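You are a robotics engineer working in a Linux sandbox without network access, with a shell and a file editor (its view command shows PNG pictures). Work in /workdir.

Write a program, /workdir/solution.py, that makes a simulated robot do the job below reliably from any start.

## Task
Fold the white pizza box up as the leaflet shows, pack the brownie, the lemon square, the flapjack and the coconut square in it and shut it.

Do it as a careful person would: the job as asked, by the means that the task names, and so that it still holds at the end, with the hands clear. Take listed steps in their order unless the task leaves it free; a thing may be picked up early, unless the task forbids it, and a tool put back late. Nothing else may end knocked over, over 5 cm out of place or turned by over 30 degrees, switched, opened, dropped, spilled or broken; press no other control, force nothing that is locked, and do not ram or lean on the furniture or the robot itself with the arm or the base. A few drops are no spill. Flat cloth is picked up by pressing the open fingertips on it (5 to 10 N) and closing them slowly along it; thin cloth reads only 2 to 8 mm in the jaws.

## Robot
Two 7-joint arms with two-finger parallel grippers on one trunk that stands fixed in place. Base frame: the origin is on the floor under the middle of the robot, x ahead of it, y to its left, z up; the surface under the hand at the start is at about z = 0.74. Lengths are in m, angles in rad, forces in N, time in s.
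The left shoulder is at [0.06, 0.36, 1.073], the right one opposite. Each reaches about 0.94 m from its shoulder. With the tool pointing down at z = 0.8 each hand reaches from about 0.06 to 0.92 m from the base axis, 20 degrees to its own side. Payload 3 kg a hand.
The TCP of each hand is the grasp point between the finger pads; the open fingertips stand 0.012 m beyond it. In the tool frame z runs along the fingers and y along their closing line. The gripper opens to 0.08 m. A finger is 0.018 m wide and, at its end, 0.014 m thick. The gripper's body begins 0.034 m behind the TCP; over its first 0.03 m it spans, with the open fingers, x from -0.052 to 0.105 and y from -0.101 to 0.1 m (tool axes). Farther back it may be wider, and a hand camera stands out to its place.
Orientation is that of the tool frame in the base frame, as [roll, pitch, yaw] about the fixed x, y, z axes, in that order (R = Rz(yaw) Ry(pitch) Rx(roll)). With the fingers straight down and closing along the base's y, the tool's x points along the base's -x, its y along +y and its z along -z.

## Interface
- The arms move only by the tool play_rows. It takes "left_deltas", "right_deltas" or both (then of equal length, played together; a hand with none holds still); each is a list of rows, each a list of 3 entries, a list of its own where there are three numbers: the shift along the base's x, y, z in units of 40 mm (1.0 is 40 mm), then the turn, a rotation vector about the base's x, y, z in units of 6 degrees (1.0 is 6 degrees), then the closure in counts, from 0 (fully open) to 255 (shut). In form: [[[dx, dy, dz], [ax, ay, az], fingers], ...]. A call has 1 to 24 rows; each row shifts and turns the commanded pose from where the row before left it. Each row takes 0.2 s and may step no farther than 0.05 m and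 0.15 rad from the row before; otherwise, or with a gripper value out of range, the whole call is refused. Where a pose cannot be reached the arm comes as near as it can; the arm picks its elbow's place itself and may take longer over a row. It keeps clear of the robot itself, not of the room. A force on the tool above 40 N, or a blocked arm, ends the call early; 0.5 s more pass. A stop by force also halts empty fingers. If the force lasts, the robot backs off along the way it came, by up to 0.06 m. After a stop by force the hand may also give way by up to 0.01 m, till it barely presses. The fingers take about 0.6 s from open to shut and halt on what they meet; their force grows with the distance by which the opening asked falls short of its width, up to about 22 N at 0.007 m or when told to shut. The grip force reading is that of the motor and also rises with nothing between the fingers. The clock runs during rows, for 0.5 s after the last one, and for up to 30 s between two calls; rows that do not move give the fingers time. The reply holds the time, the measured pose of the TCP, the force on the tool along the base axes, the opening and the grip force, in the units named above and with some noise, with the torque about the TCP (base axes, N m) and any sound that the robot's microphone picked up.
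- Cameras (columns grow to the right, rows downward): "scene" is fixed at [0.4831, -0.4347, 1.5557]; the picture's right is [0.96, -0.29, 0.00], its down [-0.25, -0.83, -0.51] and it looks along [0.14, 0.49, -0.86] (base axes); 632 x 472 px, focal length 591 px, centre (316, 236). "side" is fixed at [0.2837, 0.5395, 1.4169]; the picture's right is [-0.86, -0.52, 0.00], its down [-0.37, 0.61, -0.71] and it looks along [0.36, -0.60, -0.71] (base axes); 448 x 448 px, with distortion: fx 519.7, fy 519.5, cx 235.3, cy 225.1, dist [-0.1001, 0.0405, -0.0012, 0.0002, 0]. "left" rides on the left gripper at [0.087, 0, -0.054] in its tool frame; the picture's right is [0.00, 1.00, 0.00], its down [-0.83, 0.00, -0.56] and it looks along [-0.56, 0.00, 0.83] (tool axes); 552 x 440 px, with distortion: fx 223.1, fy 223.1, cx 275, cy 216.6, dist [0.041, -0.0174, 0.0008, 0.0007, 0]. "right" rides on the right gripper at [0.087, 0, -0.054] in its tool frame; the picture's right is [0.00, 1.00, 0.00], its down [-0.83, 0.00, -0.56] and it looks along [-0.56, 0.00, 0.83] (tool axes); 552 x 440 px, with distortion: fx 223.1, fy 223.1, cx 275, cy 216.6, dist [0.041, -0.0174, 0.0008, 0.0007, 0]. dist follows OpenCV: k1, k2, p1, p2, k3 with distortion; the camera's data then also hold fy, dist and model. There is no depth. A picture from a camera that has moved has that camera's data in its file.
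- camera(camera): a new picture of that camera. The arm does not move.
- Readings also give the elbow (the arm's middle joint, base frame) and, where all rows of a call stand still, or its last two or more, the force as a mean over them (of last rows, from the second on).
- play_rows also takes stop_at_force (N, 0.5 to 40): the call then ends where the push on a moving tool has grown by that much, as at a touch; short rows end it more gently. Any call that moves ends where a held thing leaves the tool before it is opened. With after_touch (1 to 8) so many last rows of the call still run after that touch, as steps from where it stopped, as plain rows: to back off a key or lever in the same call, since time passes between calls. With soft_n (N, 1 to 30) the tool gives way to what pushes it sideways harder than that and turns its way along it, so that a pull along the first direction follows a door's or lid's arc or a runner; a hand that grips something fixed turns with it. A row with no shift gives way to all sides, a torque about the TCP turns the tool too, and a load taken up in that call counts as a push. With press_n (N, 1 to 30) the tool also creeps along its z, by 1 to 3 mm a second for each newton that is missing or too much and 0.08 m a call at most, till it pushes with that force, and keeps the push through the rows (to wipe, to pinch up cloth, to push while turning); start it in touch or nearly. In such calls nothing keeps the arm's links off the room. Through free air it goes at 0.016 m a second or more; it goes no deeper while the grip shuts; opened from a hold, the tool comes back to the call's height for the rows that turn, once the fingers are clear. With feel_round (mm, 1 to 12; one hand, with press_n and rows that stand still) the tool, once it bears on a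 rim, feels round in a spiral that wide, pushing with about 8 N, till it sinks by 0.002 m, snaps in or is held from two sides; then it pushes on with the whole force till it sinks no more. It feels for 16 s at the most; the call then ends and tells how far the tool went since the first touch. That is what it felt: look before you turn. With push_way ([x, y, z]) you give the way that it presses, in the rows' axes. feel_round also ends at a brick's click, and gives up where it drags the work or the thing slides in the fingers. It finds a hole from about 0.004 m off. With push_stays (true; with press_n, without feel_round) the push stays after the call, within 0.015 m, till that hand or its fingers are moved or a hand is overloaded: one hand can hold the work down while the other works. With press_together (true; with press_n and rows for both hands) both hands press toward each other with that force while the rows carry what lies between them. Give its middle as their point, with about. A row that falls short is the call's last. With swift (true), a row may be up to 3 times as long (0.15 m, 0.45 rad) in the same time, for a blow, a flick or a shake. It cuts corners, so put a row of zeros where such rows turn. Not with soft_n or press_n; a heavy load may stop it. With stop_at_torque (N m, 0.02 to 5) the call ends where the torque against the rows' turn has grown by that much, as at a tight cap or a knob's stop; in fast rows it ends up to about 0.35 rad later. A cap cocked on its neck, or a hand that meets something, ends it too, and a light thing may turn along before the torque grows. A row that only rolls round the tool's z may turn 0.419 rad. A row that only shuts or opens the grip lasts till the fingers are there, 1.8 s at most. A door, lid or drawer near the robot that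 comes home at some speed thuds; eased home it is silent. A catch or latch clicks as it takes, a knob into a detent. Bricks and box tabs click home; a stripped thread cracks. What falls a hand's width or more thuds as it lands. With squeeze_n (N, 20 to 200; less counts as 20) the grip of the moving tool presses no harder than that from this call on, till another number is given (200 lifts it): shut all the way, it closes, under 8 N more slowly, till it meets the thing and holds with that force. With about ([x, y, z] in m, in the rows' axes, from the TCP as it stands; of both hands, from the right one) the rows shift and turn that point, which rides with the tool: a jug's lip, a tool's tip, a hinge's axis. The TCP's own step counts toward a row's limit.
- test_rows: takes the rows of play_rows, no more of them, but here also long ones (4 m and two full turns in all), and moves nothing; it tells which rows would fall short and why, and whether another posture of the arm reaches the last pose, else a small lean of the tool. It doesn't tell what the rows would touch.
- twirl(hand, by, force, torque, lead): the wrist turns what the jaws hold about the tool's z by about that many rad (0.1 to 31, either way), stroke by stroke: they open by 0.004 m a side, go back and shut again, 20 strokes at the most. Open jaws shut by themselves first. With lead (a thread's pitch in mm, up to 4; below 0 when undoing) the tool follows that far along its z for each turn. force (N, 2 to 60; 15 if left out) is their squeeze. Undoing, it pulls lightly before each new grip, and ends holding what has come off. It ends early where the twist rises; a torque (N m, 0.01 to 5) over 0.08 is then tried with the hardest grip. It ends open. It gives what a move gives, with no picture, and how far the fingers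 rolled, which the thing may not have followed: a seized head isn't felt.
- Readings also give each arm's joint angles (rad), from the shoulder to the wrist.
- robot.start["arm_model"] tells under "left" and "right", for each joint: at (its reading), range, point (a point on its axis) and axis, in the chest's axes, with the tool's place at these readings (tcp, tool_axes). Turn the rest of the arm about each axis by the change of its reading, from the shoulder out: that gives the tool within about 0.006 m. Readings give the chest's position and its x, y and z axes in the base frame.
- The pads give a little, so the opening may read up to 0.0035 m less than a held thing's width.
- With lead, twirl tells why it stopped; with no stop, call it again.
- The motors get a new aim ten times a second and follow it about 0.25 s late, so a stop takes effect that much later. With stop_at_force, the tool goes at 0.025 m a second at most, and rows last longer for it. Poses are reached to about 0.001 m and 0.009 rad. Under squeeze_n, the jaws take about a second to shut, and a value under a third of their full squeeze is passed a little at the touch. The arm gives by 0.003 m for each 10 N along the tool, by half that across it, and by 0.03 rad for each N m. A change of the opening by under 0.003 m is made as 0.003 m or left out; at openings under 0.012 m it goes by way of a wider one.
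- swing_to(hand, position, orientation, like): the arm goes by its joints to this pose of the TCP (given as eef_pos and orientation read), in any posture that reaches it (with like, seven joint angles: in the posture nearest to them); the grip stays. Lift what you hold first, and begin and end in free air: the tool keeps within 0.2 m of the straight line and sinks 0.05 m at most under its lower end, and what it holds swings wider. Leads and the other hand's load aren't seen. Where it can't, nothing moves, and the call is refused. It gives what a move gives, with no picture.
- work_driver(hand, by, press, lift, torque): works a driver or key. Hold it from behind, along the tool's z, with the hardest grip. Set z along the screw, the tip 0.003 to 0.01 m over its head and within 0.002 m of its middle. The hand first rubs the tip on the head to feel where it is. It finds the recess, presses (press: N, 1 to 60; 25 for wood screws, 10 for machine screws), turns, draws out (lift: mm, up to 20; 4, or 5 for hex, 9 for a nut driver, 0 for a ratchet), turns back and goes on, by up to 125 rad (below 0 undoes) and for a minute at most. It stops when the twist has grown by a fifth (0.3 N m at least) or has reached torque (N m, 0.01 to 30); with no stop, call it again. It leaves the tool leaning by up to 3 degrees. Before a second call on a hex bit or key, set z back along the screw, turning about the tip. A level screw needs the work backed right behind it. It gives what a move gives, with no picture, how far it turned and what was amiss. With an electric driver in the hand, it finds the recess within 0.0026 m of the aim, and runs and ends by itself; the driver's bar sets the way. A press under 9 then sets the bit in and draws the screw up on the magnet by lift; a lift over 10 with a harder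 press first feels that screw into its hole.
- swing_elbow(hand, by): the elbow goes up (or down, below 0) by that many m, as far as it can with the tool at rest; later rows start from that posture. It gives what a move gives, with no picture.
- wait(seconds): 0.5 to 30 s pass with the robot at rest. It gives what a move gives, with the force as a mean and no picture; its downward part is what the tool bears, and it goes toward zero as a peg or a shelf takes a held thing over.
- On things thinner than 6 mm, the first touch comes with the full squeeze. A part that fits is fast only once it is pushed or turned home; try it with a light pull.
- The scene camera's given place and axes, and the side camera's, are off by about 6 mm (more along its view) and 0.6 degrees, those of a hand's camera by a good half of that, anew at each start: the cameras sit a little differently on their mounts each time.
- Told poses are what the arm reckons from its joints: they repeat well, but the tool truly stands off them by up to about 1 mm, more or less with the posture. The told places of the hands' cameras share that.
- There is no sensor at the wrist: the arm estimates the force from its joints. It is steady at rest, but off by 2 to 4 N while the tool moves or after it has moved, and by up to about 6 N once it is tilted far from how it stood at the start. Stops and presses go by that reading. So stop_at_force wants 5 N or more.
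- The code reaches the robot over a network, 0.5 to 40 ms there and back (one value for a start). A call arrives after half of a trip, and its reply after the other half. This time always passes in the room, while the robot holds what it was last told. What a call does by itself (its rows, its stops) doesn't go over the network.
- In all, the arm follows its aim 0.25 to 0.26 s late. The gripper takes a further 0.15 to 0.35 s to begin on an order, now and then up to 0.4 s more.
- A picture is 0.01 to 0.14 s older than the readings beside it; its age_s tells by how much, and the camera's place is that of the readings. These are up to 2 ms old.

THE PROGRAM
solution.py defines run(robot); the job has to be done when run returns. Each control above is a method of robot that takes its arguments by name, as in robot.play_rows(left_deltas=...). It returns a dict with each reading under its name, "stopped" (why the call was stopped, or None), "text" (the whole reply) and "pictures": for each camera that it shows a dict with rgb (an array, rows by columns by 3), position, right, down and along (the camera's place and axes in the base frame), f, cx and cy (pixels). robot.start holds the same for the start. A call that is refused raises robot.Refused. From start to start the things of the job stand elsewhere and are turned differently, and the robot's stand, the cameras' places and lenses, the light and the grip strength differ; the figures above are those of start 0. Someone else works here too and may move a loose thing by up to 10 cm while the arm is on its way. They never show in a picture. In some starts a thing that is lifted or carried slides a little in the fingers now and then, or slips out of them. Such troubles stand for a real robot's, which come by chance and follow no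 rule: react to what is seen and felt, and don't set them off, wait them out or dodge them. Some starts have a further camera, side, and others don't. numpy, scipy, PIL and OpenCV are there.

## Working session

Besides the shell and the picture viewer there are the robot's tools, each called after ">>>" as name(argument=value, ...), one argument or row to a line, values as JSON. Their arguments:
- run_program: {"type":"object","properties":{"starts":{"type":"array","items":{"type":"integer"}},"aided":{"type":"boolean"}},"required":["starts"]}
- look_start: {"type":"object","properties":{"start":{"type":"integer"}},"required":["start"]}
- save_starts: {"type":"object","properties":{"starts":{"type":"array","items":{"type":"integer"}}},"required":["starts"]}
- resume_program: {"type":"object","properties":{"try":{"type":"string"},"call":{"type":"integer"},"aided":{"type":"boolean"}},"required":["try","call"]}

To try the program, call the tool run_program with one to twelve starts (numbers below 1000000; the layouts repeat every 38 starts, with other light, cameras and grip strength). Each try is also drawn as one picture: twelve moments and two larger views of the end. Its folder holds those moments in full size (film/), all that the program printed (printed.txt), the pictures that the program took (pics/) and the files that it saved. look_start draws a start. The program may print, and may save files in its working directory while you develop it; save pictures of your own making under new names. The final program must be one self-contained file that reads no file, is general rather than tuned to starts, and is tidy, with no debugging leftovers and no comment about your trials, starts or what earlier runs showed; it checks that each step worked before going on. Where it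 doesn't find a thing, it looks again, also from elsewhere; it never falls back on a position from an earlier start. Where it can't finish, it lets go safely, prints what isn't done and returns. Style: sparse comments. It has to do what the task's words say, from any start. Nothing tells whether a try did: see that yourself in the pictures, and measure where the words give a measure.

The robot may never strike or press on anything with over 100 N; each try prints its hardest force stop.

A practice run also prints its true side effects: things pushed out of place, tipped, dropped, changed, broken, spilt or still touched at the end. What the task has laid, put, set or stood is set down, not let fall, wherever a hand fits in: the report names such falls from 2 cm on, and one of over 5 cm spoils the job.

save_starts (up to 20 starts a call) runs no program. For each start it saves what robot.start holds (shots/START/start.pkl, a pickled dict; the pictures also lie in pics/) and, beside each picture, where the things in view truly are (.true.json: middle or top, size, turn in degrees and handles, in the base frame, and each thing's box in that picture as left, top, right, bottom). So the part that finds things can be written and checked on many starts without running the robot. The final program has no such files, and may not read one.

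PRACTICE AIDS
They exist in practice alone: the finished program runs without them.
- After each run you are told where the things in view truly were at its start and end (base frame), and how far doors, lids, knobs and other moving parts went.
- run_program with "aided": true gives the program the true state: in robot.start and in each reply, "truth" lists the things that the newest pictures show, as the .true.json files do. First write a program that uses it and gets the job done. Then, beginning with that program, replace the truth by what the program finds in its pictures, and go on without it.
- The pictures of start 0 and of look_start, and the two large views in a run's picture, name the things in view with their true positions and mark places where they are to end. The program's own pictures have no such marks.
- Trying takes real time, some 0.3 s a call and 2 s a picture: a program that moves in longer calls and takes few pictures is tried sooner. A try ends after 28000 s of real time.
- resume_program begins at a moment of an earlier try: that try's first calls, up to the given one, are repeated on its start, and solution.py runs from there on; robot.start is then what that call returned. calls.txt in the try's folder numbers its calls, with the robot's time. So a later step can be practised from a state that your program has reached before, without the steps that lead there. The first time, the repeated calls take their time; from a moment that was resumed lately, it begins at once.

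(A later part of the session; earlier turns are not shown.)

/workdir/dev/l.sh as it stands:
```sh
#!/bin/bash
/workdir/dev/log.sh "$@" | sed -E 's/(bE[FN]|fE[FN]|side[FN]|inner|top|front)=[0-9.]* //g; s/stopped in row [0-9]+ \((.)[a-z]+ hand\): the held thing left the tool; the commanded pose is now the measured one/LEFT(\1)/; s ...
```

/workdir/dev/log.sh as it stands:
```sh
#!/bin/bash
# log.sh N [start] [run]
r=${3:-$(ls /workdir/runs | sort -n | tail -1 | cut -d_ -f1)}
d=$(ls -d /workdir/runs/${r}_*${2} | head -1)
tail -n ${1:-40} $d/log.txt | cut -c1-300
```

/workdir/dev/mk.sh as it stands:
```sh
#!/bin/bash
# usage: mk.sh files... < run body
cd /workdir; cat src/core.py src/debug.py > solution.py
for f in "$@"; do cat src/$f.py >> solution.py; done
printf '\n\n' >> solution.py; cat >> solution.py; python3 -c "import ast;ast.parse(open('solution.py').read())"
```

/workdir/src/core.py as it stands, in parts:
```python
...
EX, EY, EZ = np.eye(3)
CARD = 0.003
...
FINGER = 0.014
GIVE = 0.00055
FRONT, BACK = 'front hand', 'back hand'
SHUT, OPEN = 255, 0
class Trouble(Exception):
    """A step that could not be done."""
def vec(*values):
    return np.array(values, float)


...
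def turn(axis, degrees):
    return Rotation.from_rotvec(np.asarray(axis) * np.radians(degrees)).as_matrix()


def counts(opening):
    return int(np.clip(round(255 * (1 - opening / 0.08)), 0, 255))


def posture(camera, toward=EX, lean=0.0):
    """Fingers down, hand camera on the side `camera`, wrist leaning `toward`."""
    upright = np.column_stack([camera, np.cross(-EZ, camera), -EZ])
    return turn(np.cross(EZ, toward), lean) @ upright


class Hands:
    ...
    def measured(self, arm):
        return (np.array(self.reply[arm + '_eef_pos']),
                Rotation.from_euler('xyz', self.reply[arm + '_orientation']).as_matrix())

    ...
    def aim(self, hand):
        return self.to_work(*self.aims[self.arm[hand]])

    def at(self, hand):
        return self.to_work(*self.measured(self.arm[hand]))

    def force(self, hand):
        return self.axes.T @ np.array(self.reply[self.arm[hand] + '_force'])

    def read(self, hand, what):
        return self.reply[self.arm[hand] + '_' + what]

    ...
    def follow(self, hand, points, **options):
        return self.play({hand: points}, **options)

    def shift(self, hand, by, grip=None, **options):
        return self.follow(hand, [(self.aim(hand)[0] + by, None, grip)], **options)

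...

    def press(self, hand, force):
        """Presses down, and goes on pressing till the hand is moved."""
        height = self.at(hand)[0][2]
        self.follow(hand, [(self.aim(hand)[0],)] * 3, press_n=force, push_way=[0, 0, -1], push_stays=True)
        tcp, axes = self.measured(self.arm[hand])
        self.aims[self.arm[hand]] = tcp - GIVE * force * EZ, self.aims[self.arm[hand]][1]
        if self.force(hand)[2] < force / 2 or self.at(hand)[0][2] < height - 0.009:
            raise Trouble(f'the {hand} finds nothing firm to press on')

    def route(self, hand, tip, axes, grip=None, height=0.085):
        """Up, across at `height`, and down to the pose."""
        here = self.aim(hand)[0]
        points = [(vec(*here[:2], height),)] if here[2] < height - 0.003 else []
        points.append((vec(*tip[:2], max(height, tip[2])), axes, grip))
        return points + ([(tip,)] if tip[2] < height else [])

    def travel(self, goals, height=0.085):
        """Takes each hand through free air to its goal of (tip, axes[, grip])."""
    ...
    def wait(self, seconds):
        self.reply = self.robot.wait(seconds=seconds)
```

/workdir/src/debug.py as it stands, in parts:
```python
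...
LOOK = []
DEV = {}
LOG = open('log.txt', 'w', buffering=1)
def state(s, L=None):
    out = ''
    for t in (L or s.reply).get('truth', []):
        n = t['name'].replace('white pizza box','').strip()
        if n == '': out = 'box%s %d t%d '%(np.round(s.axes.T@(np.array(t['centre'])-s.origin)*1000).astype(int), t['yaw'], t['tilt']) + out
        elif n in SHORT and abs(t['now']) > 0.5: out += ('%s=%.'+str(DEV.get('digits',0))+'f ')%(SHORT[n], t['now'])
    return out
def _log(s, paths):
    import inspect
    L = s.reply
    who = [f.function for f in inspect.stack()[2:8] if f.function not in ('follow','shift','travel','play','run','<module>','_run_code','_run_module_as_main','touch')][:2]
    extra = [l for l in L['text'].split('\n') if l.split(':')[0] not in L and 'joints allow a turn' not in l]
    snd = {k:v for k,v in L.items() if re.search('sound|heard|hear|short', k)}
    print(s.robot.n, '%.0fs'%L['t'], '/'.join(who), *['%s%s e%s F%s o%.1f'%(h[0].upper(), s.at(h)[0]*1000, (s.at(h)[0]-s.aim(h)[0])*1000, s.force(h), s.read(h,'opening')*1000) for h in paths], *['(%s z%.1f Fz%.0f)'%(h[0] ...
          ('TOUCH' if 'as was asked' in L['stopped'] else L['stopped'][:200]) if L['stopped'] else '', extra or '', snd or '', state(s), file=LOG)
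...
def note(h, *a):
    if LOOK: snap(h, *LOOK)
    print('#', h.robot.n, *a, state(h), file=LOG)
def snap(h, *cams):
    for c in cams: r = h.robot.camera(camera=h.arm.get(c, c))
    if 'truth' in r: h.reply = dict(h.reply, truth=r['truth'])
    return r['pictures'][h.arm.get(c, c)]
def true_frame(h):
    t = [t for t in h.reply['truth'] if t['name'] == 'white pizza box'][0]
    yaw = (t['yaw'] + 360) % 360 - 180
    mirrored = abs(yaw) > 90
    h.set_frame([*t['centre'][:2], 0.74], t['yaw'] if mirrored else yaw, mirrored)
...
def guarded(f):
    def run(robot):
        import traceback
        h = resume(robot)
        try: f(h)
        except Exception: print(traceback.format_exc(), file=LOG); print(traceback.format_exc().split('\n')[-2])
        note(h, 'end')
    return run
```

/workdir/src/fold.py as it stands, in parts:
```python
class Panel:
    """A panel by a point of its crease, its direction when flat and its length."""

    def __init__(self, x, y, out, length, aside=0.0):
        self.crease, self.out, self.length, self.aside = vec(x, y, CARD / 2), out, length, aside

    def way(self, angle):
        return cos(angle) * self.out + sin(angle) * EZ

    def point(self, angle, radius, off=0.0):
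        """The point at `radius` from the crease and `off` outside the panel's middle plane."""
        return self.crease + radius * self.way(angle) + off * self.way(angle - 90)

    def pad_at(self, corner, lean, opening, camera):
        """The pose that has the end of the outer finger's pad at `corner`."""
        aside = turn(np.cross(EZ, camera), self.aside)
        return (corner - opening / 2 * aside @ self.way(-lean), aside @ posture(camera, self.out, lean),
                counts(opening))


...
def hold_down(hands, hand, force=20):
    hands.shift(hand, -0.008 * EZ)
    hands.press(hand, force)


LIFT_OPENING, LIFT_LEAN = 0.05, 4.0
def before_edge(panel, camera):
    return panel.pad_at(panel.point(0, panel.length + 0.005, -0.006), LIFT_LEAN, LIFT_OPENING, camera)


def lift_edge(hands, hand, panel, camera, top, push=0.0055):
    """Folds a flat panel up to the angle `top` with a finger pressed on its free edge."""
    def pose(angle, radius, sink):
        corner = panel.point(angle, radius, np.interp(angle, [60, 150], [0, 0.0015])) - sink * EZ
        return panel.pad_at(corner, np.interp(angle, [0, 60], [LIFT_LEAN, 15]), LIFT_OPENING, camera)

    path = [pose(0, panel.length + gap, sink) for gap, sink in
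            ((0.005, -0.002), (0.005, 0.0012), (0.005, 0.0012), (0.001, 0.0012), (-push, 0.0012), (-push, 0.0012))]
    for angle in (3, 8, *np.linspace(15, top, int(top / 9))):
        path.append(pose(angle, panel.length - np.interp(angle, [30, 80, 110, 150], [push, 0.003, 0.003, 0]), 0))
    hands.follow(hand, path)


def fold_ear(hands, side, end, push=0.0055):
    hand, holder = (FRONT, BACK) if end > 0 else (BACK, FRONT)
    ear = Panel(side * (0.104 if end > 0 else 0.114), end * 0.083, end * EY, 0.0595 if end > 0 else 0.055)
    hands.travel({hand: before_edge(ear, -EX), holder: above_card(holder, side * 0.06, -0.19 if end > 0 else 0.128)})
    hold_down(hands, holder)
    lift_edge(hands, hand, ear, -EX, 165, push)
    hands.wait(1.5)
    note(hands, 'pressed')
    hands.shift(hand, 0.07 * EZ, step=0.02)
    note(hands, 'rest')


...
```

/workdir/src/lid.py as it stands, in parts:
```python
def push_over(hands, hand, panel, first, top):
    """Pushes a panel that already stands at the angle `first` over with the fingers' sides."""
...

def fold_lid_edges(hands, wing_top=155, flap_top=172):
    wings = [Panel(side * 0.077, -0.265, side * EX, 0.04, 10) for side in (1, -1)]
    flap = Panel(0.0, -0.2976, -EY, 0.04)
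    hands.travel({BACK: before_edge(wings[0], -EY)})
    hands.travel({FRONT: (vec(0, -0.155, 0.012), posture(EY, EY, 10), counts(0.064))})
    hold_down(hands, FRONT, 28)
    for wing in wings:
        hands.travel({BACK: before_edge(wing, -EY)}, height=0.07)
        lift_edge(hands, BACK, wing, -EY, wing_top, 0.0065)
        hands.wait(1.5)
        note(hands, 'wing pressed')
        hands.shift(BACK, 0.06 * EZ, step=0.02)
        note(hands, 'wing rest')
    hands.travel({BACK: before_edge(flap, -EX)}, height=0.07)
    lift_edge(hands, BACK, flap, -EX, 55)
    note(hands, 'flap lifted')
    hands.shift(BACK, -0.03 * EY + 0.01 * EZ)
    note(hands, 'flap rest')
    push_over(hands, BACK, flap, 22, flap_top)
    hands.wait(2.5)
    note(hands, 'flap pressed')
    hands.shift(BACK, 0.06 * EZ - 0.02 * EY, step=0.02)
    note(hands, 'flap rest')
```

```bash
cd /workdir && dev/l.sh 70; python3 dev/last.py - 2 : - 700
```

```text
1 152s press F[ 0.8 -155. 3.7] e[ 0. -0.1 14.6] F[-6.8 3.9 27.2] o63.9 (b z9.7 Fz-0) box[0 0 2] 177 t0 
2 154s B[ 97.7 -265.7 8.8] e[ 0.3 -0.2 -0.2] F[ 0. -0.1 -0.4] o49.9 (f z3.7 Fz27) box[0 0 2] 177 t0 
4 156s B[ 97.2 -265.4 4.3] e[ 0.2 -0.1 5.1] F[-8.3 0.3 12.7] o48.3 (f z3.7 Fz26) box[0 0 2] 177 t0 
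5 156s B[ 96.1 -265.5 4.3] e[ 4.1 -0.2 5.1] F[2.3 1.5 8.3] o50.8 (f z3.7 Fz29) box[0 0 2] 177 t0 
6 157s B[ 93.3 -265.7 4.3] e[ 5.2 -0.4 5.1] F[5.3 3.2 8.2] o51.5 (f z3.7 Fz29) box[0 0 2] 177 t0 
7 158s B[ 91.8 -266.2 4.5] e[ 3.8 -0.9 3.4] F[4.9 2.7 4.4] o51.3 (f z3.7 Fz29) box[1 0 2] 177 t0 
8 158s B[ 91.5 -266.3 4.7] e[ 3.6 -1. 1.7] F[7. 2.8 2. ] o51.7 (f z3.7 Fz29) box[1 0 2] 177 t0 wingF=0.7 
9 159s B[ 91. -266.8 5.3] e[ 3.4 -1.5 0.4] F[ 7.4 1. -1.4] o51.7 (f z3.7 Fz29) box[1 0 2] 177 t0 wingF=1.5 
10 160s B[ 90.5 -266.1 7.4] e[ 3.3 -0.8 0.7] F[ 6.5 1.1 -0.1] o51.5 (f z3.8 Fz29) box[ 1 -1 1] 177 t0 wingF=1.5 
11 161s B[ 86.7 -265.9 9. ] e[ 0.1 -0.6 -0.1] F[-0.1 1.1 -1.6] o49.9 (f z3.8 Fz29) box[ 1 -1 2] 177 t0 
12 161s B[ 85.9 -265.8 11.2] e[ 0. -0.5 -0.3] F[-0.5 0.8 -1.6] o49.9 (f z3.8 Fz28) box[ 1 -1 2] 177 t0 
13 162s B[ 85.2 -265.5 14.7] e[ 0.5 -0.2 0.3] F[ 0.5 0. -2. ] o49.9 (f z3.8 Fz28) box[ 1 -1 2] 177 t0 
14 163s B[ 83.7 -265.8 16.7] e[ 0.5 -0.5 -0.5] F[ 0.5 0.4 -2.7] o49.9 (f z3.8 Fz28) box[ 1 -1 2] 177 t0 
16 164s B[ 93.5 -265.8 26.7] e[ 0.3 -0.5 -0.5] F[-0.4 0.8 -0.5] o49.9 (f z3.8 Fz28) box[ 1 -1 2] 177 t0 
17 165s B[ -97. -265.7 9.1] e[ 0. -0.2 -0.1] F[-0.8 1.1 -0.6] o49.9 (f z3.8 Fz29) box[ 1 -1 2] 177 t0 
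19 167s B[ -96.9 -265.7 4.5] e[ 0.1 -0.4 3.3] F[-1.6 0.3 9.3] o50.1 (f z3.8 Fz28) box[ 1 -1 2] 177 t0 
20 167s B[ -95.6 -265.5 4. ] e[-3.6 -0.2 2.8] F[-10.5 0.5 14. ] o52.2 (f z3.8 Fz27) box[ 1 -1 2] 177 t0 
21 168s B[ -91.1 -265.5 3.9] e[-3.1 -0.2 2.7] F[-9.4 0.7 10.8] o51.7 (f z3.8 Fz27) box[ 1 -1 2] 177 t0 
22 169s B[ -91. -265.5 4. ] e[-3. -0.2 0.9] F[-9.7 1.6 8.3] o51.7 (f z3.8 Fz28) box[ 1 -1 2] 177 t0 
23 170s B[ -90.9 -265.6 4.3] e[-3.1 -0.3 -0.7] F[-8.4 1.8 3. ] o51.5 (f z3.8 Fz28) box[ 1 -1 2] 177 t0 wingN=0.6 
24 170s B[ -90. -266.1 5.3] e[-2.4 -0.8 -1.5] F[-6.1 1.7 -1.8] o51.3 (f z4.0 Fz27) box[ 1 -1 2] 177 t0 wingN=1.8 
25 171s B[ -89.8 -265.9 6.3] e[-2.6 -0.6 -2.4] F[-6.1 -0.3 -3.4] o51.3 (f z4.0 Fz27) box[ 1 -1 2] 177 t0 wingN=3.2 
26 172s B[ -88.6 -266.1 9. ] e[-2. -0.8 -2.1] F[-6.3 0.1 -4.1] o51.1 (f z3.9 Fz27) box[ 2 -1 2] 177 t0 wingN=6.4 
27 172s B[ -85.9 -265. 13.5] e[-0. 0.3 -0. ] F[-1.1 0. -1.3] o49.9 (f z3.9 Fz27) box[ 2 -1 2] 177 t0 wingN=0.9 
28 173s B[ -84.9 -265.4 16.3] e[-0.2 -0.1 -0.1] F[-1. 1.4 -1.2] o49.9 (f z3.9 Fz26) box[ 2 -1 2] 177 t0 wingN=0.9 
29 174s B[ -83. -266.1 18.9] e[ 0.2 -0.8 -0.3] F[-1.2 0.8 -2. ] o49.9 (f z3.9 Fz26) box[ 2 -1 2] 177 t0 wingN=0.9 
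31 175s B[ -93.3 -266.3 29. ] e[-0.1 -1. -0.2] F[-1.2 1.1 -1.5] o49.9 (f z3.9 Fz26) box[ 2 -1 2] 177 t0 wingN=0.9 
# 31 end box[ 2 -1 2] 177 t0 wingN=0.9 
```

```bash
cd /workdir && git init -q 2>/dev/null; python3 - <<'EOF'
s=open('src/fold.py').read()
s=s.replace('''        aside = turn(np.cross(EZ, camera), self.aside)
        return (corner - opening / 2 * aside @ self.way(-lean), aside @ posture(camera, self.out, lean),
                counts(opening))''','''        return corner - opening / 2 * self.way(-lean), posture(camera, self.out, lean), counts(opening)''')
s=s.replace('''    def __init__(self, x, y, out, length, aside=0.0):
        self.crease, self.out, self.length, self.aside = vec(x, y, CARD / 2), out, length, aside''','''    def __init__(self, x, y, out, length):
        self.crease, self.out, self.length = vec(x, y, CARD / 2), out, length''')
open('src/fold.py','w').write(s)
s=open('src/lid.py').read()
s=s.replace("side * EX, 0.04, 10) for","side * EX, 0.04) for")
open('src/lid.py','w').write(s)
EOF
rm -rf .git; dev/mk.sh fold lid <<'EOF'
@guarded
def run(h):
    true_frame(h); DEV['digits']=1
    h.travel({FRONT: (vec(0, -0.151, 0.014), posture(EY, EY, 18), counts(0.064))})
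    hold_down(h, FRONT, 28)
    for side, push, sink in ((1,.007,.003),(-1,.005,.002)):
        panel = Panel(side * 0.077, -0.266, side * EX, 0.04)
        def pose(angle, radius, sink):
            return panel.pad_at(panel.point(angle, radius) - sink * EZ, LIFT_LEAN, LIFT_OPENING, -EY)
        h.batch=24
        h.travel({BACK: before_edge(panel, -EY)}, height=0.06)
        snap(h,BACK)
        h.follow(BACK,[pose(0,.045,-.002),pose(0,.045,sink),pose(0,.045,sink)])
        h.batch=2
        h.follow(BACK,[pose(0,.04,sink),pose(0,.04-push,sink)]+[pose(a,.04-push,sink) for a in (4,8,12,16,20,25,30,36,44,52)])
        snap(h,BACK)
        h.batch=24
        h.shift(BACK, .03*panel.out+.01*EZ)
EOF
```

```text
(no output)
```

>>> resume_program(
  try="026_start29",
  call=108,
  aided=true,
)

```text
start 29: the program ran to its end; ended at 143 s after 1 calls; force stops 0; side effects: none; picture: runs/031_start29/film.png
truly, at the start (base frame, m): white pizza box middle [0.607, 0.027, 0.741], turned 179.0 degrees; brownie middle [0.798, 0.124, 0.759], turned -93.0 degrees; white pizza box inside top [0.607, 0.026, 0.743], turned 179.0 degrees; lemon square middle [0.795, 0.042, 0.759], turned -90.0 degrees; flapjack middle [0.793, -0.04, 0.759], turned -95.0 degrees; coconut square middle [0.79, -0.121, 0.759], turned -91.0 degrees; white pizza box lid middle [0.602, -0.189, 0.741], turned to 0.0 degrees (shut 90.0, open 0.0); blue lolly stick middle [0.563, 0.377, 0.797], turned -90.0 degrees; white pizza box lid flap middle [0.6, -0.29, 0.741], turned to 0.0 degrees (shut 90.0, open 0.0); purple lolly stick middle [0.638, 0.377, 0.797], turned -90.0 degrees; white pizza box left lid wing middle [0.698, -0.194, 0.741], turned to 0.0 degrees (shut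 90.0, open 0.0); white pizza box right lid wing middle [0.506, -0.19, 0.741], turned to 0.0 degrees (shut 90.0, open 0.0); green lolly stick middle [0.713, 0.377, 0.797], turned -90.0 degrees; white pizza box back wall middle [0.604, -0.083, 0.741], turned to -0.0 degrees (shut 90.0, open 0.0); orange lolly stick middle [0.563, 0.453, 0.797], turned -90.0 degrees; yellow lolly stick middle [0.638, 0.453, 0.797], turned -90.0 degrees
truly, at the end (base frame, m): white pizza box middle [0.607, 0.026, 0.742], turned 177.0 degrees; brownie middle [0.798, 0.124, 0.759], turned -93.0 degrees; white pizza box inside top [0.607, 0.025, 0.743], turned 177.0 degrees; lemon square middle [0.795, 0.042, 0.759], turned -90.0 degrees; flapjack middle [0.793, -0.04, 0.759], turned -95.0 degrees; coconut square middle [0.79, -0.121, 0.759], turned -91.0 degrees; white pizza box left back ear middle [0.657, -0.058, 0.766], turned to 93.0 degrees (shut 90.0, open 0.0); white pizza box back wall middle [0.601, -0.084, 0.742], turned to -0.3 degrees (shut 90.0, open 0.0); white pizza box right back ear middle [0.547, -0.053, 0.766], turned to 90.7 degrees (shut 90.0, open 0.0); white pizza box wall top middle [0.611, 0.11, 0.79], turned to 79.3 degrees (shut 90.0, open 0.0); white pizza box left side middle [0.689, 0.022, 0.766], turned to 88.7 degrees (shut 90.0, open 0.0); white pizza box inner wall middle [0.611, 0.106, 0.767], turned to 99.7 degrees (shut 90.0, open 0.0); white pizza box right side middle [0.525, 0.031, 0.766], turned to 88.7 degrees (shut 90.0, open 0.0); white pizza box front wall middle [0.612, 0.113, 0.766], turned to 89.5 degrees (shut 90.0, open 0.0); white pizza box left front ear middle [0.664, 0.107, 0.766], turned to 89.6 degrees (shut 90.0, open 0.0);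 white pizza box right front ear middle [0.559, 0.113, 0.766], turned to 89.6 degrees (shut 90.0, open 0.0)
truly, parts that move: white pizza box lid turns from 90 (shut) to 0 (open) degrees: 0 at the start, 0 to 0 on the way, 0 at the end; white pizza box lid flap turns from 90 (shut) to 0 (open) degrees: 0 at the start, 0 to 0 on the way, 0 at the end; white pizza box left lid wing turns from 90 (shut) to 0 (open) degrees: 0 at the start, 0 to 0 on the way, 0 at the end; white pizza box right lid wing turns from 90 (shut) to 0 (open) degrees: 0 at the start, 0 to 0 on the way, 0 at the end; white pizza box back wall turns from 90 (shut) to 0 (open) degrees: -0 at the start, -0.3 to -0 on the way, -0.3 at the end; white pizza box left back ear turns from 90 (shut) to 0 (open) degrees: 93 at the start, 93 to 93 on the way, 93 at the end; white pizza box right back ear turns from 90 (shut) to 0 (open) degrees: 90.7 at the start, 90.7 to 90.7 on the way, 90.7 at the end; white pizza box wall top turns from 90 (shut) to 0 (open) degrees: 79.3 at the start, 79.3 to 79.3 on the way, 79.3 at the end
<run_path>.Trouble: left hand out of reach, approached as far as the arm can: row 6 (row 6: the arm would meet the other arm; short by 0.023 m and 0.14 rad)
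```

```bash
cd /workdir && dev/l.sh 70; python3 dev/last.py - 2 : - 700
```

```text
1 143s F[ 3.2 -8.1 104.5] e[0. 0. 0.] F[-0.7 16.5 3. ] o61.9 (b z58.3 Fz-2) box[0 0 2] 177 t0 
Traceback (most recent call last):
 File "solution.py", line 258, in run
 try: f(h)
 ~^^^
 File "solution.py", line 433, in run
 h.travel({FRONT: (vec(0, -0.151, 0.014), posture(EY, EY, 18), counts(0.064))})
 ~~~~~~~~^^^^^^^^^^^^^^^^^^^^^^^^^^^^^^^^^^^^^^^^^^^^^^^^^^^^^^^^^^^^^^^^^^^^^^
 File "solution.py", line 192, in travel
 self.play({hand: self.route(hand, *goal, height=height) for hand, goal in goals.items()}, free=True)
 ~~~~~~~~~^^^^^^^^^^^^^^^^^^^^^^^^^^^^^^^^^^^^^^^^^^^^^^^^^^^^^^^^^^^^^^^^^^^^^^^^^^^^^^^^^^^^^^^^^^^
 File "solution.py", line 134, in play
 raise Trouble(short.group())
<run_path>.Trouble: left hand out of reach, approached as far as the arm can: row 6 (row 6: the arm would meet the other arm; short by 0.023 m and 0.14 rad)

# 1 end box[0 0 2] 177 t0 Traceback (most recent call last):
  File "/workdir/dev/last.py", line 19, in <module>
    cv2.imwrite('/workdir/pics/v.png',np.vstack([np.hstack(ims[j:j+cols]) for j in range(0,len(ims),cols)]))
                                      ~~~~~~~~~^^^^^^^^^^^^^^^^^^^^^^^^^^^^^^^^^^^^^^^^^^^^^^^^^^^^^^^^^^^^
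    return _nx.concatenate(arrs, 0, dtype=dtype, casting=casting)
           ~~~~~~~~~~~~~~~^^^^^^^^^^^^^^^^^^^^^^^^^^^^^^^^^^^^^^^
ValueError: need at least one array to concatenate
```

```bash
cd /workdir && sed -i 's/^    h.travel({FRONT: (vec(0, -0.151, 0.014)/    h.travel({BACK: (vec(0.05, -0.29, 0.085), posture(-EY))})\n&/' solution.py && tail -20 solution.py | head -5
```

```text
@guarded
def run(h):
    true_frame(h); DEV['digits']=1
    h.travel({BACK: (vec(0.05, -0.29, 0.085), posture(-EY))})
```

>>> resume_program(
  try="026_start29",
  call=108,
  aided=true,
)

```text
start 29: the program ran to its end; ended at 154 s after 11 calls; force stops 1, the hardest at 40 N; side effects: bake box lid is still touched; picture: runs/032_start29/film.png
truly, at the start (base frame, m): white pizza box middle [0.607, 0.027, 0.741], turned 179.0 degrees; brownie middle [0.798, 0.124, 0.759], turned -93.0 degrees; white pizza box inside top [0.607, 0.026, 0.743], turned 179.0 degrees; lemon square middle [0.795, 0.042, 0.759], turned -90.0 degrees; flapjack middle [0.793, -0.04, 0.759], turned -95.0 degrees; coconut square middle [0.79, -0.121, 0.759], turned -91.0 degrees; white pizza box lid middle [0.602, -0.189, 0.741], turned to 0.0 degrees (shut 90.0, open 0.0); blue lolly stick middle [0.563, 0.377, 0.797], turned -90.0 degrees; white pizza box lid flap middle [0.6, -0.29, 0.741], turned to 0.0 degrees (shut 90.0, open 0.0); purple lolly stick middle [0.638, 0.377, 0.797], turned -90.0 degrees; white pizza box left lid wing middle [0.698, -0.194, 0.741], turned to 0.0 degrees (shut 90.0, open 0.0); white pizza box right lid wing middle [0.506, -0.19, 0.741], turned to 0.0 degrees (shut 90.0, open 0.0); green lolly stick middle [0.713, 0.377, 0.797],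 turned -90.0 degrees; white pizza box back wall middle [0.604, -0.083, 0.741], turned to -0.0 degrees (shut 90.0, open 0.0); orange lolly stick middle [0.563, 0.453, 0.797], turned -90.0 degrees; yellow lolly stick middle [0.638, 0.453, 0.797], turned -90.0 degrees
truly, at the end (base frame, m): white pizza box middle [0.611, 0.024, 0.741], turned 176.0 degrees; brownie middle [0.798, 0.124, 0.759], turned -93.0 degrees; white pizza box inside top [0.611, 0.022, 0.743], turned 176.0 degrees; lemon square middle [0.795, 0.042, 0.759], turned -90.0 degrees; flapjack middle [0.793, -0.04, 0.759], turned -95.0 degrees; coconut square middle [0.79, -0.121, 0.759], turned -91.0 degrees; white pizza box back wall middle [0.603, -0.087, 0.741], turned to -0.0 degrees (shut 90.0, open 0.0); white pizza box left lid wing middle [0.69, -0.202, 0.742], turned to 0.2 degrees (shut 90.0, open 0.0); white pizza box lid middle [0.595, -0.192, 0.741], turned to 0.0 degrees (shut 90.0, open 0.0); white pizza box left back ear middle [0.66, -0.062, 0.766], turned to 93.0 degrees (shut 90.0, open 0.0); white pizza box lid flap middle [0.587, -0.292, 0.741], turned to 0.0 degrees (shut 90.0, open 0.0); white pizza box right lid wing middle [0.499, -0.188, 0.742], turned to 0.4 degrees (shut 90.0, open 0.0); white pizza box left side middle [0.693, 0.018, 0.766], turned to 88.6 degrees (shut 90.0, open 0.0); white pizza box right side middle [0.529, 0.03, 0.766], turned to 88.6 degrees (shut 90.0, open 0.0); white pizza box inner wall middle [0.617, 0.103, 0.767], turned to 99.7 degrees (shut 90.0, open 0.0); narrow platter middle [0.794, 0.001, 0.744], turned -92.0 degrees
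truly, parts that move: white pizza box lid turns from 90 (shut) to 0 (open) degrees: 0 at the start, 0 to 0.2 on the way, 0 at the end; white pizza box lid flap turns from 90 (shut) to 0 (open) degrees: 0 at the start, 0 to 0 on the way, 0 at the end; white pizza box left lid wing turns from 90 (shut) to 0 (open) degrees: 0 at the start, 0 to 11 on the way, 0.2 at the end; white pizza box right lid wing turns from 90 (shut) to 0 (open) degrees: 0 at the start, 0 to 0.4 on the way, 0.4 at the end; white pizza box back wall turns from 90 (shut) to 0 (open) degrees: -0 at the start, -0.3 to -0 on the way, -0 at the end; white pizza box left back ear turns from 90 (shut) to 0 (open) degrees: 93 at the start, 93 to 93 on the way, 93 at the end; white pizza box right back ear turns from 90 (shut) to 0 (open) degrees: 90.7 at the start, 90.7 to 90.7 on the way, 90.7 at the end; white pizza box wall top turns from 90 (shut) to 0 (open) degrees: 79.3 at the start, 79.3 to 79.3 on the way, 79.3 at the end
<run_path>.Trouble: stopped in row 2 (left hand): the force on the tool passed its limit at 40 N (the readings are from after the stop); the commanded pose is now the measured one
```

```bash
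cd /workdir && dev/l.sh 70; python3 dev/last.py - 2 : - 700
```

```text
1 142s B[ 49.5 -290.4 85.4] e[-0.3 -0.2 0.2] F[-0.7 1.1 -0.2] o80.0 (f z119.5 Fz-1) box[0 0 2] 177 t0 
2 146s F[ 0.1 -152.1 13.8] e[ 0.1 -0.6 -0.1] F[-1.2 0.5 -0.5] o63.9 (b z85.3 Fz0) box[0 0 2] 177 t0 
3 146s hold_down F[ 0.3 -151.5 5.8] e[ 0.2 0.1 -0.1] F[-1.2 -0.6 -0.2] o63.7 (b z85.3 Fz-0) box[0 0 2] 177 t0 
4 148s press/hold_down F[ 1.8 -152.1 5. ] e[ 1.7 -0.6 -0.9] F[-6.8 4.5 27.2] o63.7 (b z85.8 Fz0) box[1 0 2] 177 t0 
5 149s B[ 97. -266.1 9.3] e[-0. -0. 0.] F[-0.2 -0.3 -0.8] o49.9 (f z5.0 Fz28) box[ 1 -1 2] 177 t0 
7 150s B[ 97. -266. 3.3] e[-0.1 0. 3.1] F[-4. -0.8 4.7] o49.0 (f z5.0 Fz28) box[ 1 -1 2] 177 t0 
8 151s B[ 90.2 -267.7 3.3] e[ 5.1 -1.7 3.1] F[12.9 -1.6 -0.4] o52.9 (f z5.1 Fz29) box[ 3 -1 1] 176 t0 
9 152s B[ 89.8 -268.3 6.8] e[ 5. -2.3 2. ] F[11.8 -3.2 -2.5] o52.7 (f z5.1 Fz30) box[ 3 -2 2] 176 t0 wingF=5.3 
10 153s B[ 89. -268.6 10.5] e[ 5.2 -2.6 1.2] F[12.1 -3.4 -3.6] o52.9 (f z5.1 Fz29) box[ 3 -2 2] 176 t0 wingF=11.0 
11 154s B[ 86.9 -269.1 15.7] e[0. 0. 0.] F[-0.5 -0.9 -1. ] o50.1 (f z5.6 Fz3) stopped in row 2 (left hand): the force on the tool passed its limit at 40 N (the readings are from after the stop); the commanded pose is now
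Traceback (most recent call last):
 File "solution.py", line 258, in run
 try: f(h)
 ~^^^
 File "solution.py", line 445, in run
 h.follow(BACK,[pose(0,.04,sink),pose(0,.04-push,sink)]+[pose(a,.04-push,sink) for a in (4,8,12,16,20,25,30,36,44,52)])
 ~~~~~~~~^^^^^^^^^^^^^^^^^^^^^^^^^^^^^^^^^^^^^^^^^^^^^^^^^^^^^^^^^^^^^^^^^^^^^^^^^^^^^^^^^^^^^^^^^^^^^^^^^^^^^^^^^^^^^^
 File "solution.py", line 166, in follow
 return self.play({hand: points}, **options)
 ~~~~~~~~~^^^^^^^^^^^^^^^^^^^^^^^^^^^
 File "solution.py", line 142, in play
 raise Trouble(stopped)
<run_path>.Trouble: stopped in row 2 (left hand): the force on the tool passed its limit at 40 N (the readings are from after the stop); the commanded pose is now the measured one

# 11 end box[ 4 -2 1] 176 t0 
```

```bash
cd /workdir && python3 - <<'EOF'
s=open('src/core.py').read()
old=s[s.index("    def press(self, hand, force):"):s.index("    def route(")]
new='''    def press(self, hand, force):
        """Presses down, and goes on pressing till the hand is moved."""
        arm, height = self.arm[hand], self.at(hand)[0][2]
        outward = (self.aims[arm][0] - SHOULDERS[arm]) * vec(1, 1, 0)
        # A pressing arm slides away from its shoulder; the aim takes that back.
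        back = -DRIFT * max(force - self.force(hand)[2], 0) * self.axes.T @ outward / np.linalg.norm(outward)
        self.follow(hand, [(self.aim(hand)[0] + part * back,) for part in (0.4, 0.8, 1.0)],
                    press_n=force, push_way=[0, 0, -1], push_stays=True)
        self.aims[arm][0][2] = self.measured(arm)[0][2] - GIVE * force
        if self.force(hand)[2] < force / 2 or self.at(hand)[0][2] < height - 0.009:
            raise Trouble(f'the {hand} finds nothing firm to press on')

'''
s=s.replace(old,new)
s=s.replace("GIVE = 0.00055\n","GIVE, DRIFT = 0.00055, 0.00016\nSHOULDERS = {'left': np.array([0.06, 0.36, 1.073]), 'right': np.array([0.06, -0.36, 1.073])}\n")
open('src/core.py','w').write(s)
s=open('src/fold.py').read()
old=s[s.index("def lift_edge("):s.index("def fold_ear(")]
new='''def lift_edge(hands, hand, panel, camera, top, give=0.002):
    """Folds a panel up to the angle `top` with a finger pad pressed on its free edge."""
    def pose(angle, radius, sink):
        corner = panel.point(angle, radius, np.interp(angle, [60, 150], [0, 0.0015])) - sink * EZ
        return panel.pad_at(corner, np.interp(angle, [15, 60], [LIFT_LEAN, 15]), LIFT_OPENING, camera)

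    push, sink = 0.004, 0.0022
    hands.follow(hand, [pose(0, panel.length + 0.005, -0.002), *[pose(0, panel.length + 0.005, sink)] * 2,
                        pose(0, panel.length + 0.001, sink), pose(0, panel.length - push, sink)])
    # The finger's give tells how hard its pad bears on the edge.
    push += np.clip(2.2 * (give - hands.read(hand, 'opening') + LIFT_OPENING), -0.002, 0.004)
    path = [pose(0, panel.length - push, sink)] * 2
    for angle in (4, 9, *np.linspace(15, top, max(int(top / 9), 2))):
        radius = panel.length - np.interp(angle, [30, 80, 110, 150], [push, 0.003, 0.003, 0])
        path.append(pose(angle, radius, np.interp(angle, [0, 40, 80], [sink, sink, 0])))
    hands.follow(hand, path)


'''
s=s.replace(old,new).replace("lift_edge(hands, hand, ear, -EX, 165, push)","lift_edge(hands, hand, ear, -EX, 165)").replace("def fold_ear(hands, side, end, push=0.0055):","def fold_ear(hands, side, end):")
open('src/fold.py','w').write(s)
s=open('src/lid.py').read()
old=s[s.index("def fold_lid_edges("):]
new='''def start_fold(hands, panel, camera):
    """Gives a stiff crease a first bend, so that the panel's edge stays off the table."""
    hands.travel({BACK: before_edge(panel, camera)}, height=0.06)
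    lift_edge(hands, BACK, panel, camera, 32, 0.0027)
    note(hands, 'first stroke')
    hands.follow(BACK, [(hands.aim(BACK)[0] + 0.018 * panel.out,), before_edge(panel, camera)])
    note(hands, 'first stroke rest')


def fold_lid_edges(hands, wing_top=150, flap_top=172):
    flap = Panel(0.0, -0.2976, -EY, 0.04)
    hands.travel({BACK: (vec(0.09, -0.28, 0.085), posture(-EY))})
    hands.travel({FRONT: (vec(0, -0.151, 0.014), posture(EY, EY, 18), counts(0.066))})
    hold_down(hands, FRONT, 27)
    for side in (1, -1):
        wing = Panel(side * 0.077, -0.266, side * EX, 0.04)
        start_fold(hands, wing, -EY)
        lift_edge(hands, BACK, wing, -EY, wing_top, 0.0015)
        hands.wait(1.5)
        note(hands, 'wing pressed')
        hands.shift(BACK, 0.05 * EZ, step=0.02)
        note(hands, 'wing rest')
    start_fold(hands, flap, -EX)
    lift_edge(hands, BACK, flap, -EX, 55, 0.0015)
    note(hands, 'flap lifted')
    hands.shift(BACK, -0.03 * EY + 0.01 * EZ)
    note(hands, 'flap rest')
    push_over(hands, BACK, flap, 22, flap_top)
    hands.wait(2.5)
    note(hands, 'flap pressed')
    hands.shift(BACK, 0.06 * EZ - 0.02 * EY, step=0.02)
    note(hands, 'flap rest')
'''
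s=s.replace(old,new)
open('src/lid.py','w').write(s)
s=open('src/debug.py').read()
s=s.replace("'(%s z%.1f Fz%.0f)'%(h[0], s.at(h)[0][2]*1000, s.force(h)[2])","'(%s z%.1f F%s)'%(h[0], s.at(h)[0][2]*1000, np.round(s.force(h)).astype(int))")
s=s.replace("print(traceback.format_exc(), file=LOG); print(traceback.format_exc().split('\\n')[-2])","tb=traceback.format_exc(); print(re.findall(r'line (\\d+), in (\\w+)',tb)[1:], tb.split('\\n')[-2], file=LOG); print(tb.split('\\n')[-2])")
open('src/debug.py','w').write(s)
EOF
dev/mk.sh fold lid <<'EOF'
@guarded
def run(h):
    true_frame(h); LOOK.append(BACK)
    fold_lid_edges(h)
    snap(h,FRONT,'scene')
EOF
```

```text
(no output)
```

>>> resume_program(
  try="026_start29",
  call=108,
  aided=true,
)

```text
start 29: the program ran to its end; ended at 205 s after 50 calls; force stops 0; side effects: bake box lid is still touched; picture: runs/033_start29/film.png
truly, at the start (base frame, m): white pizza box middle [0.607, 0.027, 0.741], turned 179.0 degrees; brownie middle [0.798, 0.124, 0.759], turned -93.0 degrees; white pizza box inside top [0.607, 0.026, 0.743], turned 179.0 degrees; lemon square middle [0.795, 0.042, 0.759], turned -90.0 degrees; flapjack middle [0.793, -0.04, 0.759], turned -95.0 degrees; coconut square middle [0.79, -0.121, 0.759], turned -91.0 degrees; white pizza box lid middle [0.602, -0.189, 0.741], turned to 0.0 degrees (shut 90.0, open 0.0); blue lolly stick middle [0.563, 0.377, 0.797], turned -90.0 degrees; white pizza box lid flap middle [0.6, -0.29, 0.741], turned to 0.0 degrees (shut 90.0, open 0.0); purple lolly stick middle [0.638, 0.377, 0.797], turned -90.0 degrees; white pizza box left lid wing middle [0.698, -0.194, 0.741], turned to 0.0 degrees (shut 90.0, open 0.0); white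 pizza box right lid wing middle [0.506, -0.19, 0.741], turned to 0.0 degrees (shut 90.0, open 0.0); green lolly stick middle [0.713, 0.377, 0.797], turned -90.0 degrees; white pizza box back wall middle [0.604, -0.083, 0.741], turned to -0.0 degrees (shut 90.0, open 0.0); orange lolly stick middle [0.563, 0.453, 0.797], turned -90.0 degrees; yellow lolly stick middle [0.638, 0.453, 0.797], turned -90.0 degrees
truly, at the end (base frame, m): white pizza box middle [0.608, 0.029, 0.742], turned 177.0 degrees; brownie middle [0.798, 0.124, 0.759], turned -93.0 degrees; white pizza box inside top [0.608, 0.027, 0.743], turned 177.0 degrees; lemon square middle [0.795, 0.042, 0.759], turned -90.0 degrees; flapjack middle [0.793, -0.04, 0.759], turned -95.0 degrees; coconut square middle [0.79, -0.121, 0.759], turned -91.0 degrees; white pizza box back wall middle [0.603, -0.082, 0.741], turned to -0.1 degrees (shut 90.0, open 0.0); white pizza box lid flap middle [0.595, -0.266, 0.761], turned to 98.1 degrees (shut 90.0, open 0.0); white pizza box lid middle [0.598, -0.187, 0.741], turned to 0.2 degrees (shut 90.0, open 0.0); white pizza box right back ear middle [0.549, -0.052, 0.766], turned to 90.7 degrees (shut 90.0, open 0.0); white pizza box left back ear middle [0.659, -0.055, 0.766], turned to 93.0 degrees (shut 90.0, open 0.0); white pizza box right lid wing middle [0.502, -0.186, 0.742], turned to 0.8 degrees (shut 90.0, open 0.0); white pizza box left lid wing middle [0.693, -0.195, 0.742], turned to 0.5 degrees (shut 90.0, open 0.0); white pizza box right side middle [0.526, 0.032, 0.766], turned to 88.5 degrees (shut 90.0, open 0.0); white pizza box left side middle [0.69, 0.025, 0.766], turned to 88.5 degrees (shut 90.0, open 0.0); white pizza box inner wall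 middle [0.611, 0.108, 0.767], turned to 99.8 degrees (shut 90.0, open 0.0)
truly, parts that move: white pizza box lid turns from 90 (shut) to 0 (open) degrees: 0 at the start, 0 to 3.9 on the way, 0.2 at the end; white pizza box lid flap turns from 90 (shut) to 0 (open) degrees: 0 at the start, 0 to 172 on the way, 98.1 at the end; white pizza box left lid wing turns from 90 (shut) to 0 (open) degrees: 0 at the start, 0 to 0.5 on the way, 0.5 at the end; white pizza box right lid wing turns from 90 (shut) to 0 (open) degrees: 0 at the start, 0 to 8.8 on the way, 0.8 at the end; white pizza box back wall turns from 90 (shut) to 0 (open) degrees: -0 at the start, -0.3 to -0 on the way, -0.1 at the end; white pizza box left back ear turns from 90 (shut) to 0 (open) degrees: 93 at the start, 93 to 93 on the way, 93 at the end; white pizza box right back ear turns from 90 (shut) to 0 (open) degrees: 90.7 at the start, 90.7 to 90.7 on the way, 90.7 at the end; white pizza box wall top turns from 90 (shut) to 0 (open) degrees: 79.3 at the start, 79.3 to 79.3 on the way, 79.3 at the end
```

```bash
cd /workdir && dev/l.sh 70; python3 dev/last.py - 5 : - 330
```

```text
1 142s fold_lid_edges B[ 89.6 -280.1 85.5] e[-0.2 -0. 0.3] F[-0.6 1.2 0.5] o80.0 (f z119.6 F[ 0 -2 0]) box[0 0 2] 177 t0 
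2 146s fold_lid_edges F[ 0.7 -152.4 14. ] e[-0. 0. -0.] F[-1. -0.2 1.3] o66.0 (b z85.3 F[0 1 1]) box[0 0 2] 177 t0 
3 146s fold_lid_edges F[ -0.6 -150.3 14. ] e[-0.3 0.4 -0. ] F[-0.5 -1.4 -0.7] o66.0 (b z85.2 F[0 1 1]) box[0 0 2] 177 t0 
4 147s hold_down/fold_lid_edges F[ -0.6 -149.7 5.6] e[-0.3 1. -0.4] F[ 0.1 -0.7 -0.4] o66.0 (b z85.3 F[0 1 1]) box[0 0 2] 177 t0 
5 148s press/hold_down F[ -0.4 -150.1 5.1] e[ 3.3 -2.2 -0.9] F[-0.3 -3.4 22.9] o66.0 (b z85.6 F[0 1 1]) box[0 0 2] 177 t0 
6 149s start_fold/fold_lid_edges B[ 96. -266.5 8.9] e[-0.5 -0.3 -0.2] F[-1.3 1.4 -0.6] o49.9 (f z5.0 F[ 0 -2 27]) box[0 0 2] 177 t0 
7 150s start_fold/fold_lid_edges B[ 96.5 -266. 9.2] e[-0.3 -0. -0. ] F[-1. 1.1 -0.9] o49.9 (f z5.0 F[ 0 -2 27]) box[0 0 2] 177 t0 
8 151s lift_edge/start_fold B[ 90.8 -265.8 3.4] e[2.7 0.2 2.4] F[7. 0.1 1.1] o51.3 (f z5.1 F[-1 -2 27]) box[0 0 2] 177 t0 
9 153s lift_edge/start_fold B[ 80.7 -265.6 20.6] e[0.4 0.4 0.2] F[-0.2 -0. 0.1] o49.9 (f z5.1 F[-1 0 26]) box[1 0 2] 176 t0 wingN=1 
# 10 first stroke box[1 0 2] 176 t0 wingN=1 
11 154s start_fold/fold_lid_edges B[ 96.5 -265.8 9.7] e[-0.5 0.2 0.5] F[-0.3 -0.6 0.3] o49.9 (f z5.1 F[-1 -1 25]) box[1 0 2] 176 t0 wingN=1 
# 12 first stroke rest box[1 0 2] 176 t0 wingN=1 
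13 156s lift_edge/fold_lid_edges B[ 89.5 -265.7 3.3] e[1.4 0.3 2.3] F[1.5 1.8 1.9] o50.6 (f z5.1 F[-1 -1 26]) box[1 0 2] 176 t0 wingN=1 
14 160s lift_edge/fold_lid_edges B[ 19.5 -265.7 30. ] e[0.5 0.3 0.7] F[-0.3 0.9 -1.7] o49.9 (f z5.0 F[-4 0 25]) box[1 0 2] 176 t0 wingN=1 
# 16 wing pressed box[1 0 2] 176 t0 wingN=1 
17 164s fold_lid_edges B[ 19.4 -266.1 79.9] e[ 0.5 -0.1 0.6] F[ 0.2 -0.4 -1.1] o49.9 (f z5.0 F[-3 0 25]) box[1 0 2] 176 t0 wingN=1 
# 18 wing rest box[1 0 2] 176 t0 wingN=1 
19 165s start_fold/fold_lid_edges B[ -97.1 -265.6 9.5] e[-0. 0.2 0.1] F[-0.3 0.2 0.7] o49.9 (f z5.0 F[-7 1 27]) box[1 0 2] 176 t0 wingN=1 
20 167s lift_edge/start_fold B[ -92.5 -266.1 2.7] e[-4.5 -0.1 1.7] F[-13.2 -1.5 8.9] o52.7 (f z5.4 F[-2 -1 25]) box[1 0 2] 176 t0 
21 169s lift_edge/start_fold B[ -86.1 -267.1 19.6] e[-3.3 -1.1 -2.3] F[-11.4 -2.2 -1.8] o52.2 (f z5.5 F[ 4 0 26]) box[0 2 2] 178 t0 wingN=9 lid=4 
# 22 first stroke box[0 2 2] 178 t0 wingN=9 lid=4 
23 170s start_fold/fold_lid_edges B[ -96.4 -266.8 9.6] e[ 0.6 -0.8 0.4] F[-0.6 0.5 -0.5] o49.9 (f z5.0 F[ 2 0 27]) box[0 2 2] 178 t0 wingN=1 
# 24 first stroke rest box[0 2 2] 178 t0 wingN=1 
25 171s lift_edge/fold_lid_edges B[ -90.6 -265.9 2.6] e[-2.6 0.1 1.6] F[-8.9 1. 6.3] o51.5 (f z5.0 F[ 3 0 26]) box[0 2 2] 178 t0 wingN=1 
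26 176s lift_edge/fold_lid_edges B[ -18.7 -266.5 29.4] e[ 0.3 -0.5 0.1] F[-1.6 -0.4 0.7] o49.9 (f z5.0 F[ 1 1 28]) box[0 2 2] 178 t0 wingN=1 
# 28 wing pressed box[0 2 2] 178 t0 wingN=1 
29 179s fold_lid_edges B[ -18.9 -266. 79.9] e[0. 0. 0.6] F[-0.1 0.9 -0.2] o49.9 (f z5.0 F[ 2 1 27]) box[0 2 2] 178 t0 wingN=1 
# 30 wing rest box[0 2 2] 178 t0 wingN=1 
31 182s start_fold/fold_lid_edges B[ 0.4 -317.5 9.9] e[0.2 0.1 0.3] F[-0.3 -0.1 0.3] o49.9 (f z5.0 F[ 2 0 27]) box[0 2 2] 178 t0 wingN=1 
32 184s lift_edge/start_fold B[ 0.1 -311.2 3.3] e[ 0.1 -2.6 2.3] F[-0.8 -4.3 5. ] o51.1 (f z5.0 F[ 2 0 27]) box[0 2 2] 178 t0 wingN=1 
33 186s lift_edge/start_fold B[ -0.1 -300.2 20. ] e[-0.1 0.3 -0.1] F[ 0.4 1.5 -1.6] o49.9 (f z5.1 F[ 1 1 26]) box[1 3 2] 177 t0 flap=3 wingN=1 
# 34 first stroke box[1 3 2] 177 t0 flap=3 wingN=1 
35 187s start_fold/fold_lid_edges B[ -0.4 -317.9 8.8] e[-0.4 -0.2 -0.4] F[-1.1 0.7 -0.8] o49.9 (f z5.1 F[ 2 3 26]) box[1 3 2] 177 t0 flap=3 wingN=1 
# 36 first stroke rest box[1 3 2] 177 t0 flap=3 wingN=1 
37 189s lift_edge/fold_lid_edges B[ 0. -312.6 3.2] e[ 0. -4. 2.2] F[-3. -5.9 6.9] o51.5 (f z5.1 F[ 2 3 26]) box[1 3 2] 177 t0 flap=3 wingN=1 
38 192s lift_edge/fold_lid_edges B[ 0.1 -296.3 35.6] e[ 0.1 -2.1 -0.3] F[-0. -4.8 -0.6] o51.1 (f z5.1 F[ 1 4 27]) box[1 3 2] 177 t0 flap=50 wingN=1 
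# 39 flap lifted box[1 3 2] 177 t0 flap=50 wingN=1 
40 193s fold_lid_edges B[ 0.3 -324.1 45.5] e[ 0.3 0.2 -0.4] F[-0.9 0.7 0.1] o49.9 (f z5.1 F[-1 4 28]) box[1 3 2] 177 t0 flap=21 wingN=1 
# 41 flap rest box[1 3 2] 177 t0 flap=21 wingN=1 
42 196s push_over/fold_lid_edges B[ 0.2 -349.1 5.1] e[0.1 0.4 0. ] F[ 0.3 0.8 -0.8] o49.9 (f z5.1 F[-1 4 28]) box[1 3 2] 177 t0 flap=21 wingN=1 
43 200s push_over/fold_lid_edges B[ 1.3 -276.2 6.5] e[ 1.3 -1.1 3.9] F[-3.1 -4.2 9.3] o50.1 (f z5.1 F[ 1 3 26]) box[1 3 2] 177 t0 flap=172 wingN=1 
# 45 flap pressed box[1 3 2] 177 t0 flap=172 wingN=1 
46 205s fold_lid_edges B[ -0.1 -294.9 61.9] e[-0.1 0.2 -0.7] F[-0.3 -0.3 -0.8] o49.9 (f z5.1 F[ 0 4 26]) box[1 3 2] 177 t0 flap=98 wingN=1 
# 47 flap rest box[1 3 2] 177 t0 flap=98 wingN=1 
# 50 end box[1 3 2] 177 t0 flap=98 wingN=1 
```

```bash
cd /workdir
cat > src/lid.py <<'EOF'


def on_back_ears():
    return vec(0, -0.0845, 0.057), posture(EY, EY, 15), OPEN


def tilt_lid(hands):
    """Bends the back crease, so that the lid's wings and flap stay off the table."""
    lid = Panel(0.0, -0.0867, -EY, 0.2509)
    hands.travel({BACK: before_edge(lid, -EX)})
    hands.travel({FRONT: on_back_ears()})
    hold_down(hands, FRONT, 20)
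    lift_edge(hands, BACK, lid, -EX, 45, 0.0015)
    note(hands, 'lid lifted')
    hands.follow(BACK, [lid.pad_at(lid.point(angle, lid.length + gap, 0.004), 15, LIFT_OPENING, -EX) for angle, gap in
                        ((36, -0.004), (27, -0.004), (20, -0.002), (16, 0.015))])
    note(hands, 'lid rest')


def fold_rim(hands, panel, top, seconds):
    """Folds a wing or the flap: the lid is pressed flat while a finger is under the panel."""
    wing = abs(panel.out[0]) > 0.5
    aside = turn(EX, 8 if wing else 0)

    def pose(angle, gap=0.0):
        lean = np.interp(angle, [40, 100, 160], [20, 15, 5])
        corner = panel.point(angle, panel.length, CARD / 2) - 0.008 * panel.way(max(angle, 90 - lean))
        corner += (gap - np.interp(angle, [90, 130], [0.003, 0])) * panel.out - np.interp(angle, [100, 160], [0, 0.004]) * EZ
        reach = -0.037 if wing else 0.009
        return (corner + reach * aside @ panel.way(-lean), aside @ posture(-EY, panel.out, lean),
                counts(0.074 if wing else 0.05))

    holder = vec(0, -0.168, 0.04), posture(EY, EY, 15), counts(0.056)
    hands.travel({BACK: pose(25, 0.018), FRONT: holder}, height=0.09)
    hands.follow(BACK, [pose(25)], step=0.01)
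    note(hands, 'parked')
    hands.shift(FRONT, -0.04 * EZ, step=0.008)
    hands.press(FRONT, 26)
    note(hands, 'flat')
    hands.follow(BACK, [pose(angle) for angle in np.linspace(32, top, int(top / 10))])
    hands.wait(seconds)
    note(hands, 'pressed')
    hands.follow(BACK, [pose(angle, 0.003) for angle in (top - 25, 110, 80)] + [(pose(70, 0.003)[0] + 0.04 * EZ,)])
    hands.follow(FRONT, [holder], step=0.01)
    note(hands, 'rest')


def fold_lid_edges(hands, wing_top=150, flap_top=172):
    tilt_lid(hands)
    fold_rim(hands, Panel(0.077, -0.266, EX, 0.04), wing_top, 1.5)
    fold_rim(hands, Panel(-0.077, -0.266, -EX, 0.04), wing_top, 1.5)
    fold_rim(hands, Panel(0.0, -0.2976, -EY, 0.04), flap_top, 2.5)
EOF
dev/mk.sh fold lid <<'EOF'
@guarded
def run(h):
    true_frame(h); LOOK.append(BACK)
    fold_lid_edges(h)
    snap(h,FRONT,'scene')
EOF
sed -i "s/'box%s %d t%d '%(np.round(s.axes.T@(np.array(t\['centre'\])-s.origin)\*1000).astype(int), t\['yaw'\], t\['tilt'\])/'box%s %d t%d '%(np.round(s.axes.T@(np.array(t['centre'])-s.origin)*1000).astype(int), t['yaw'], t['tilt'])/" src/debug.py
```

```text
(no output)
```

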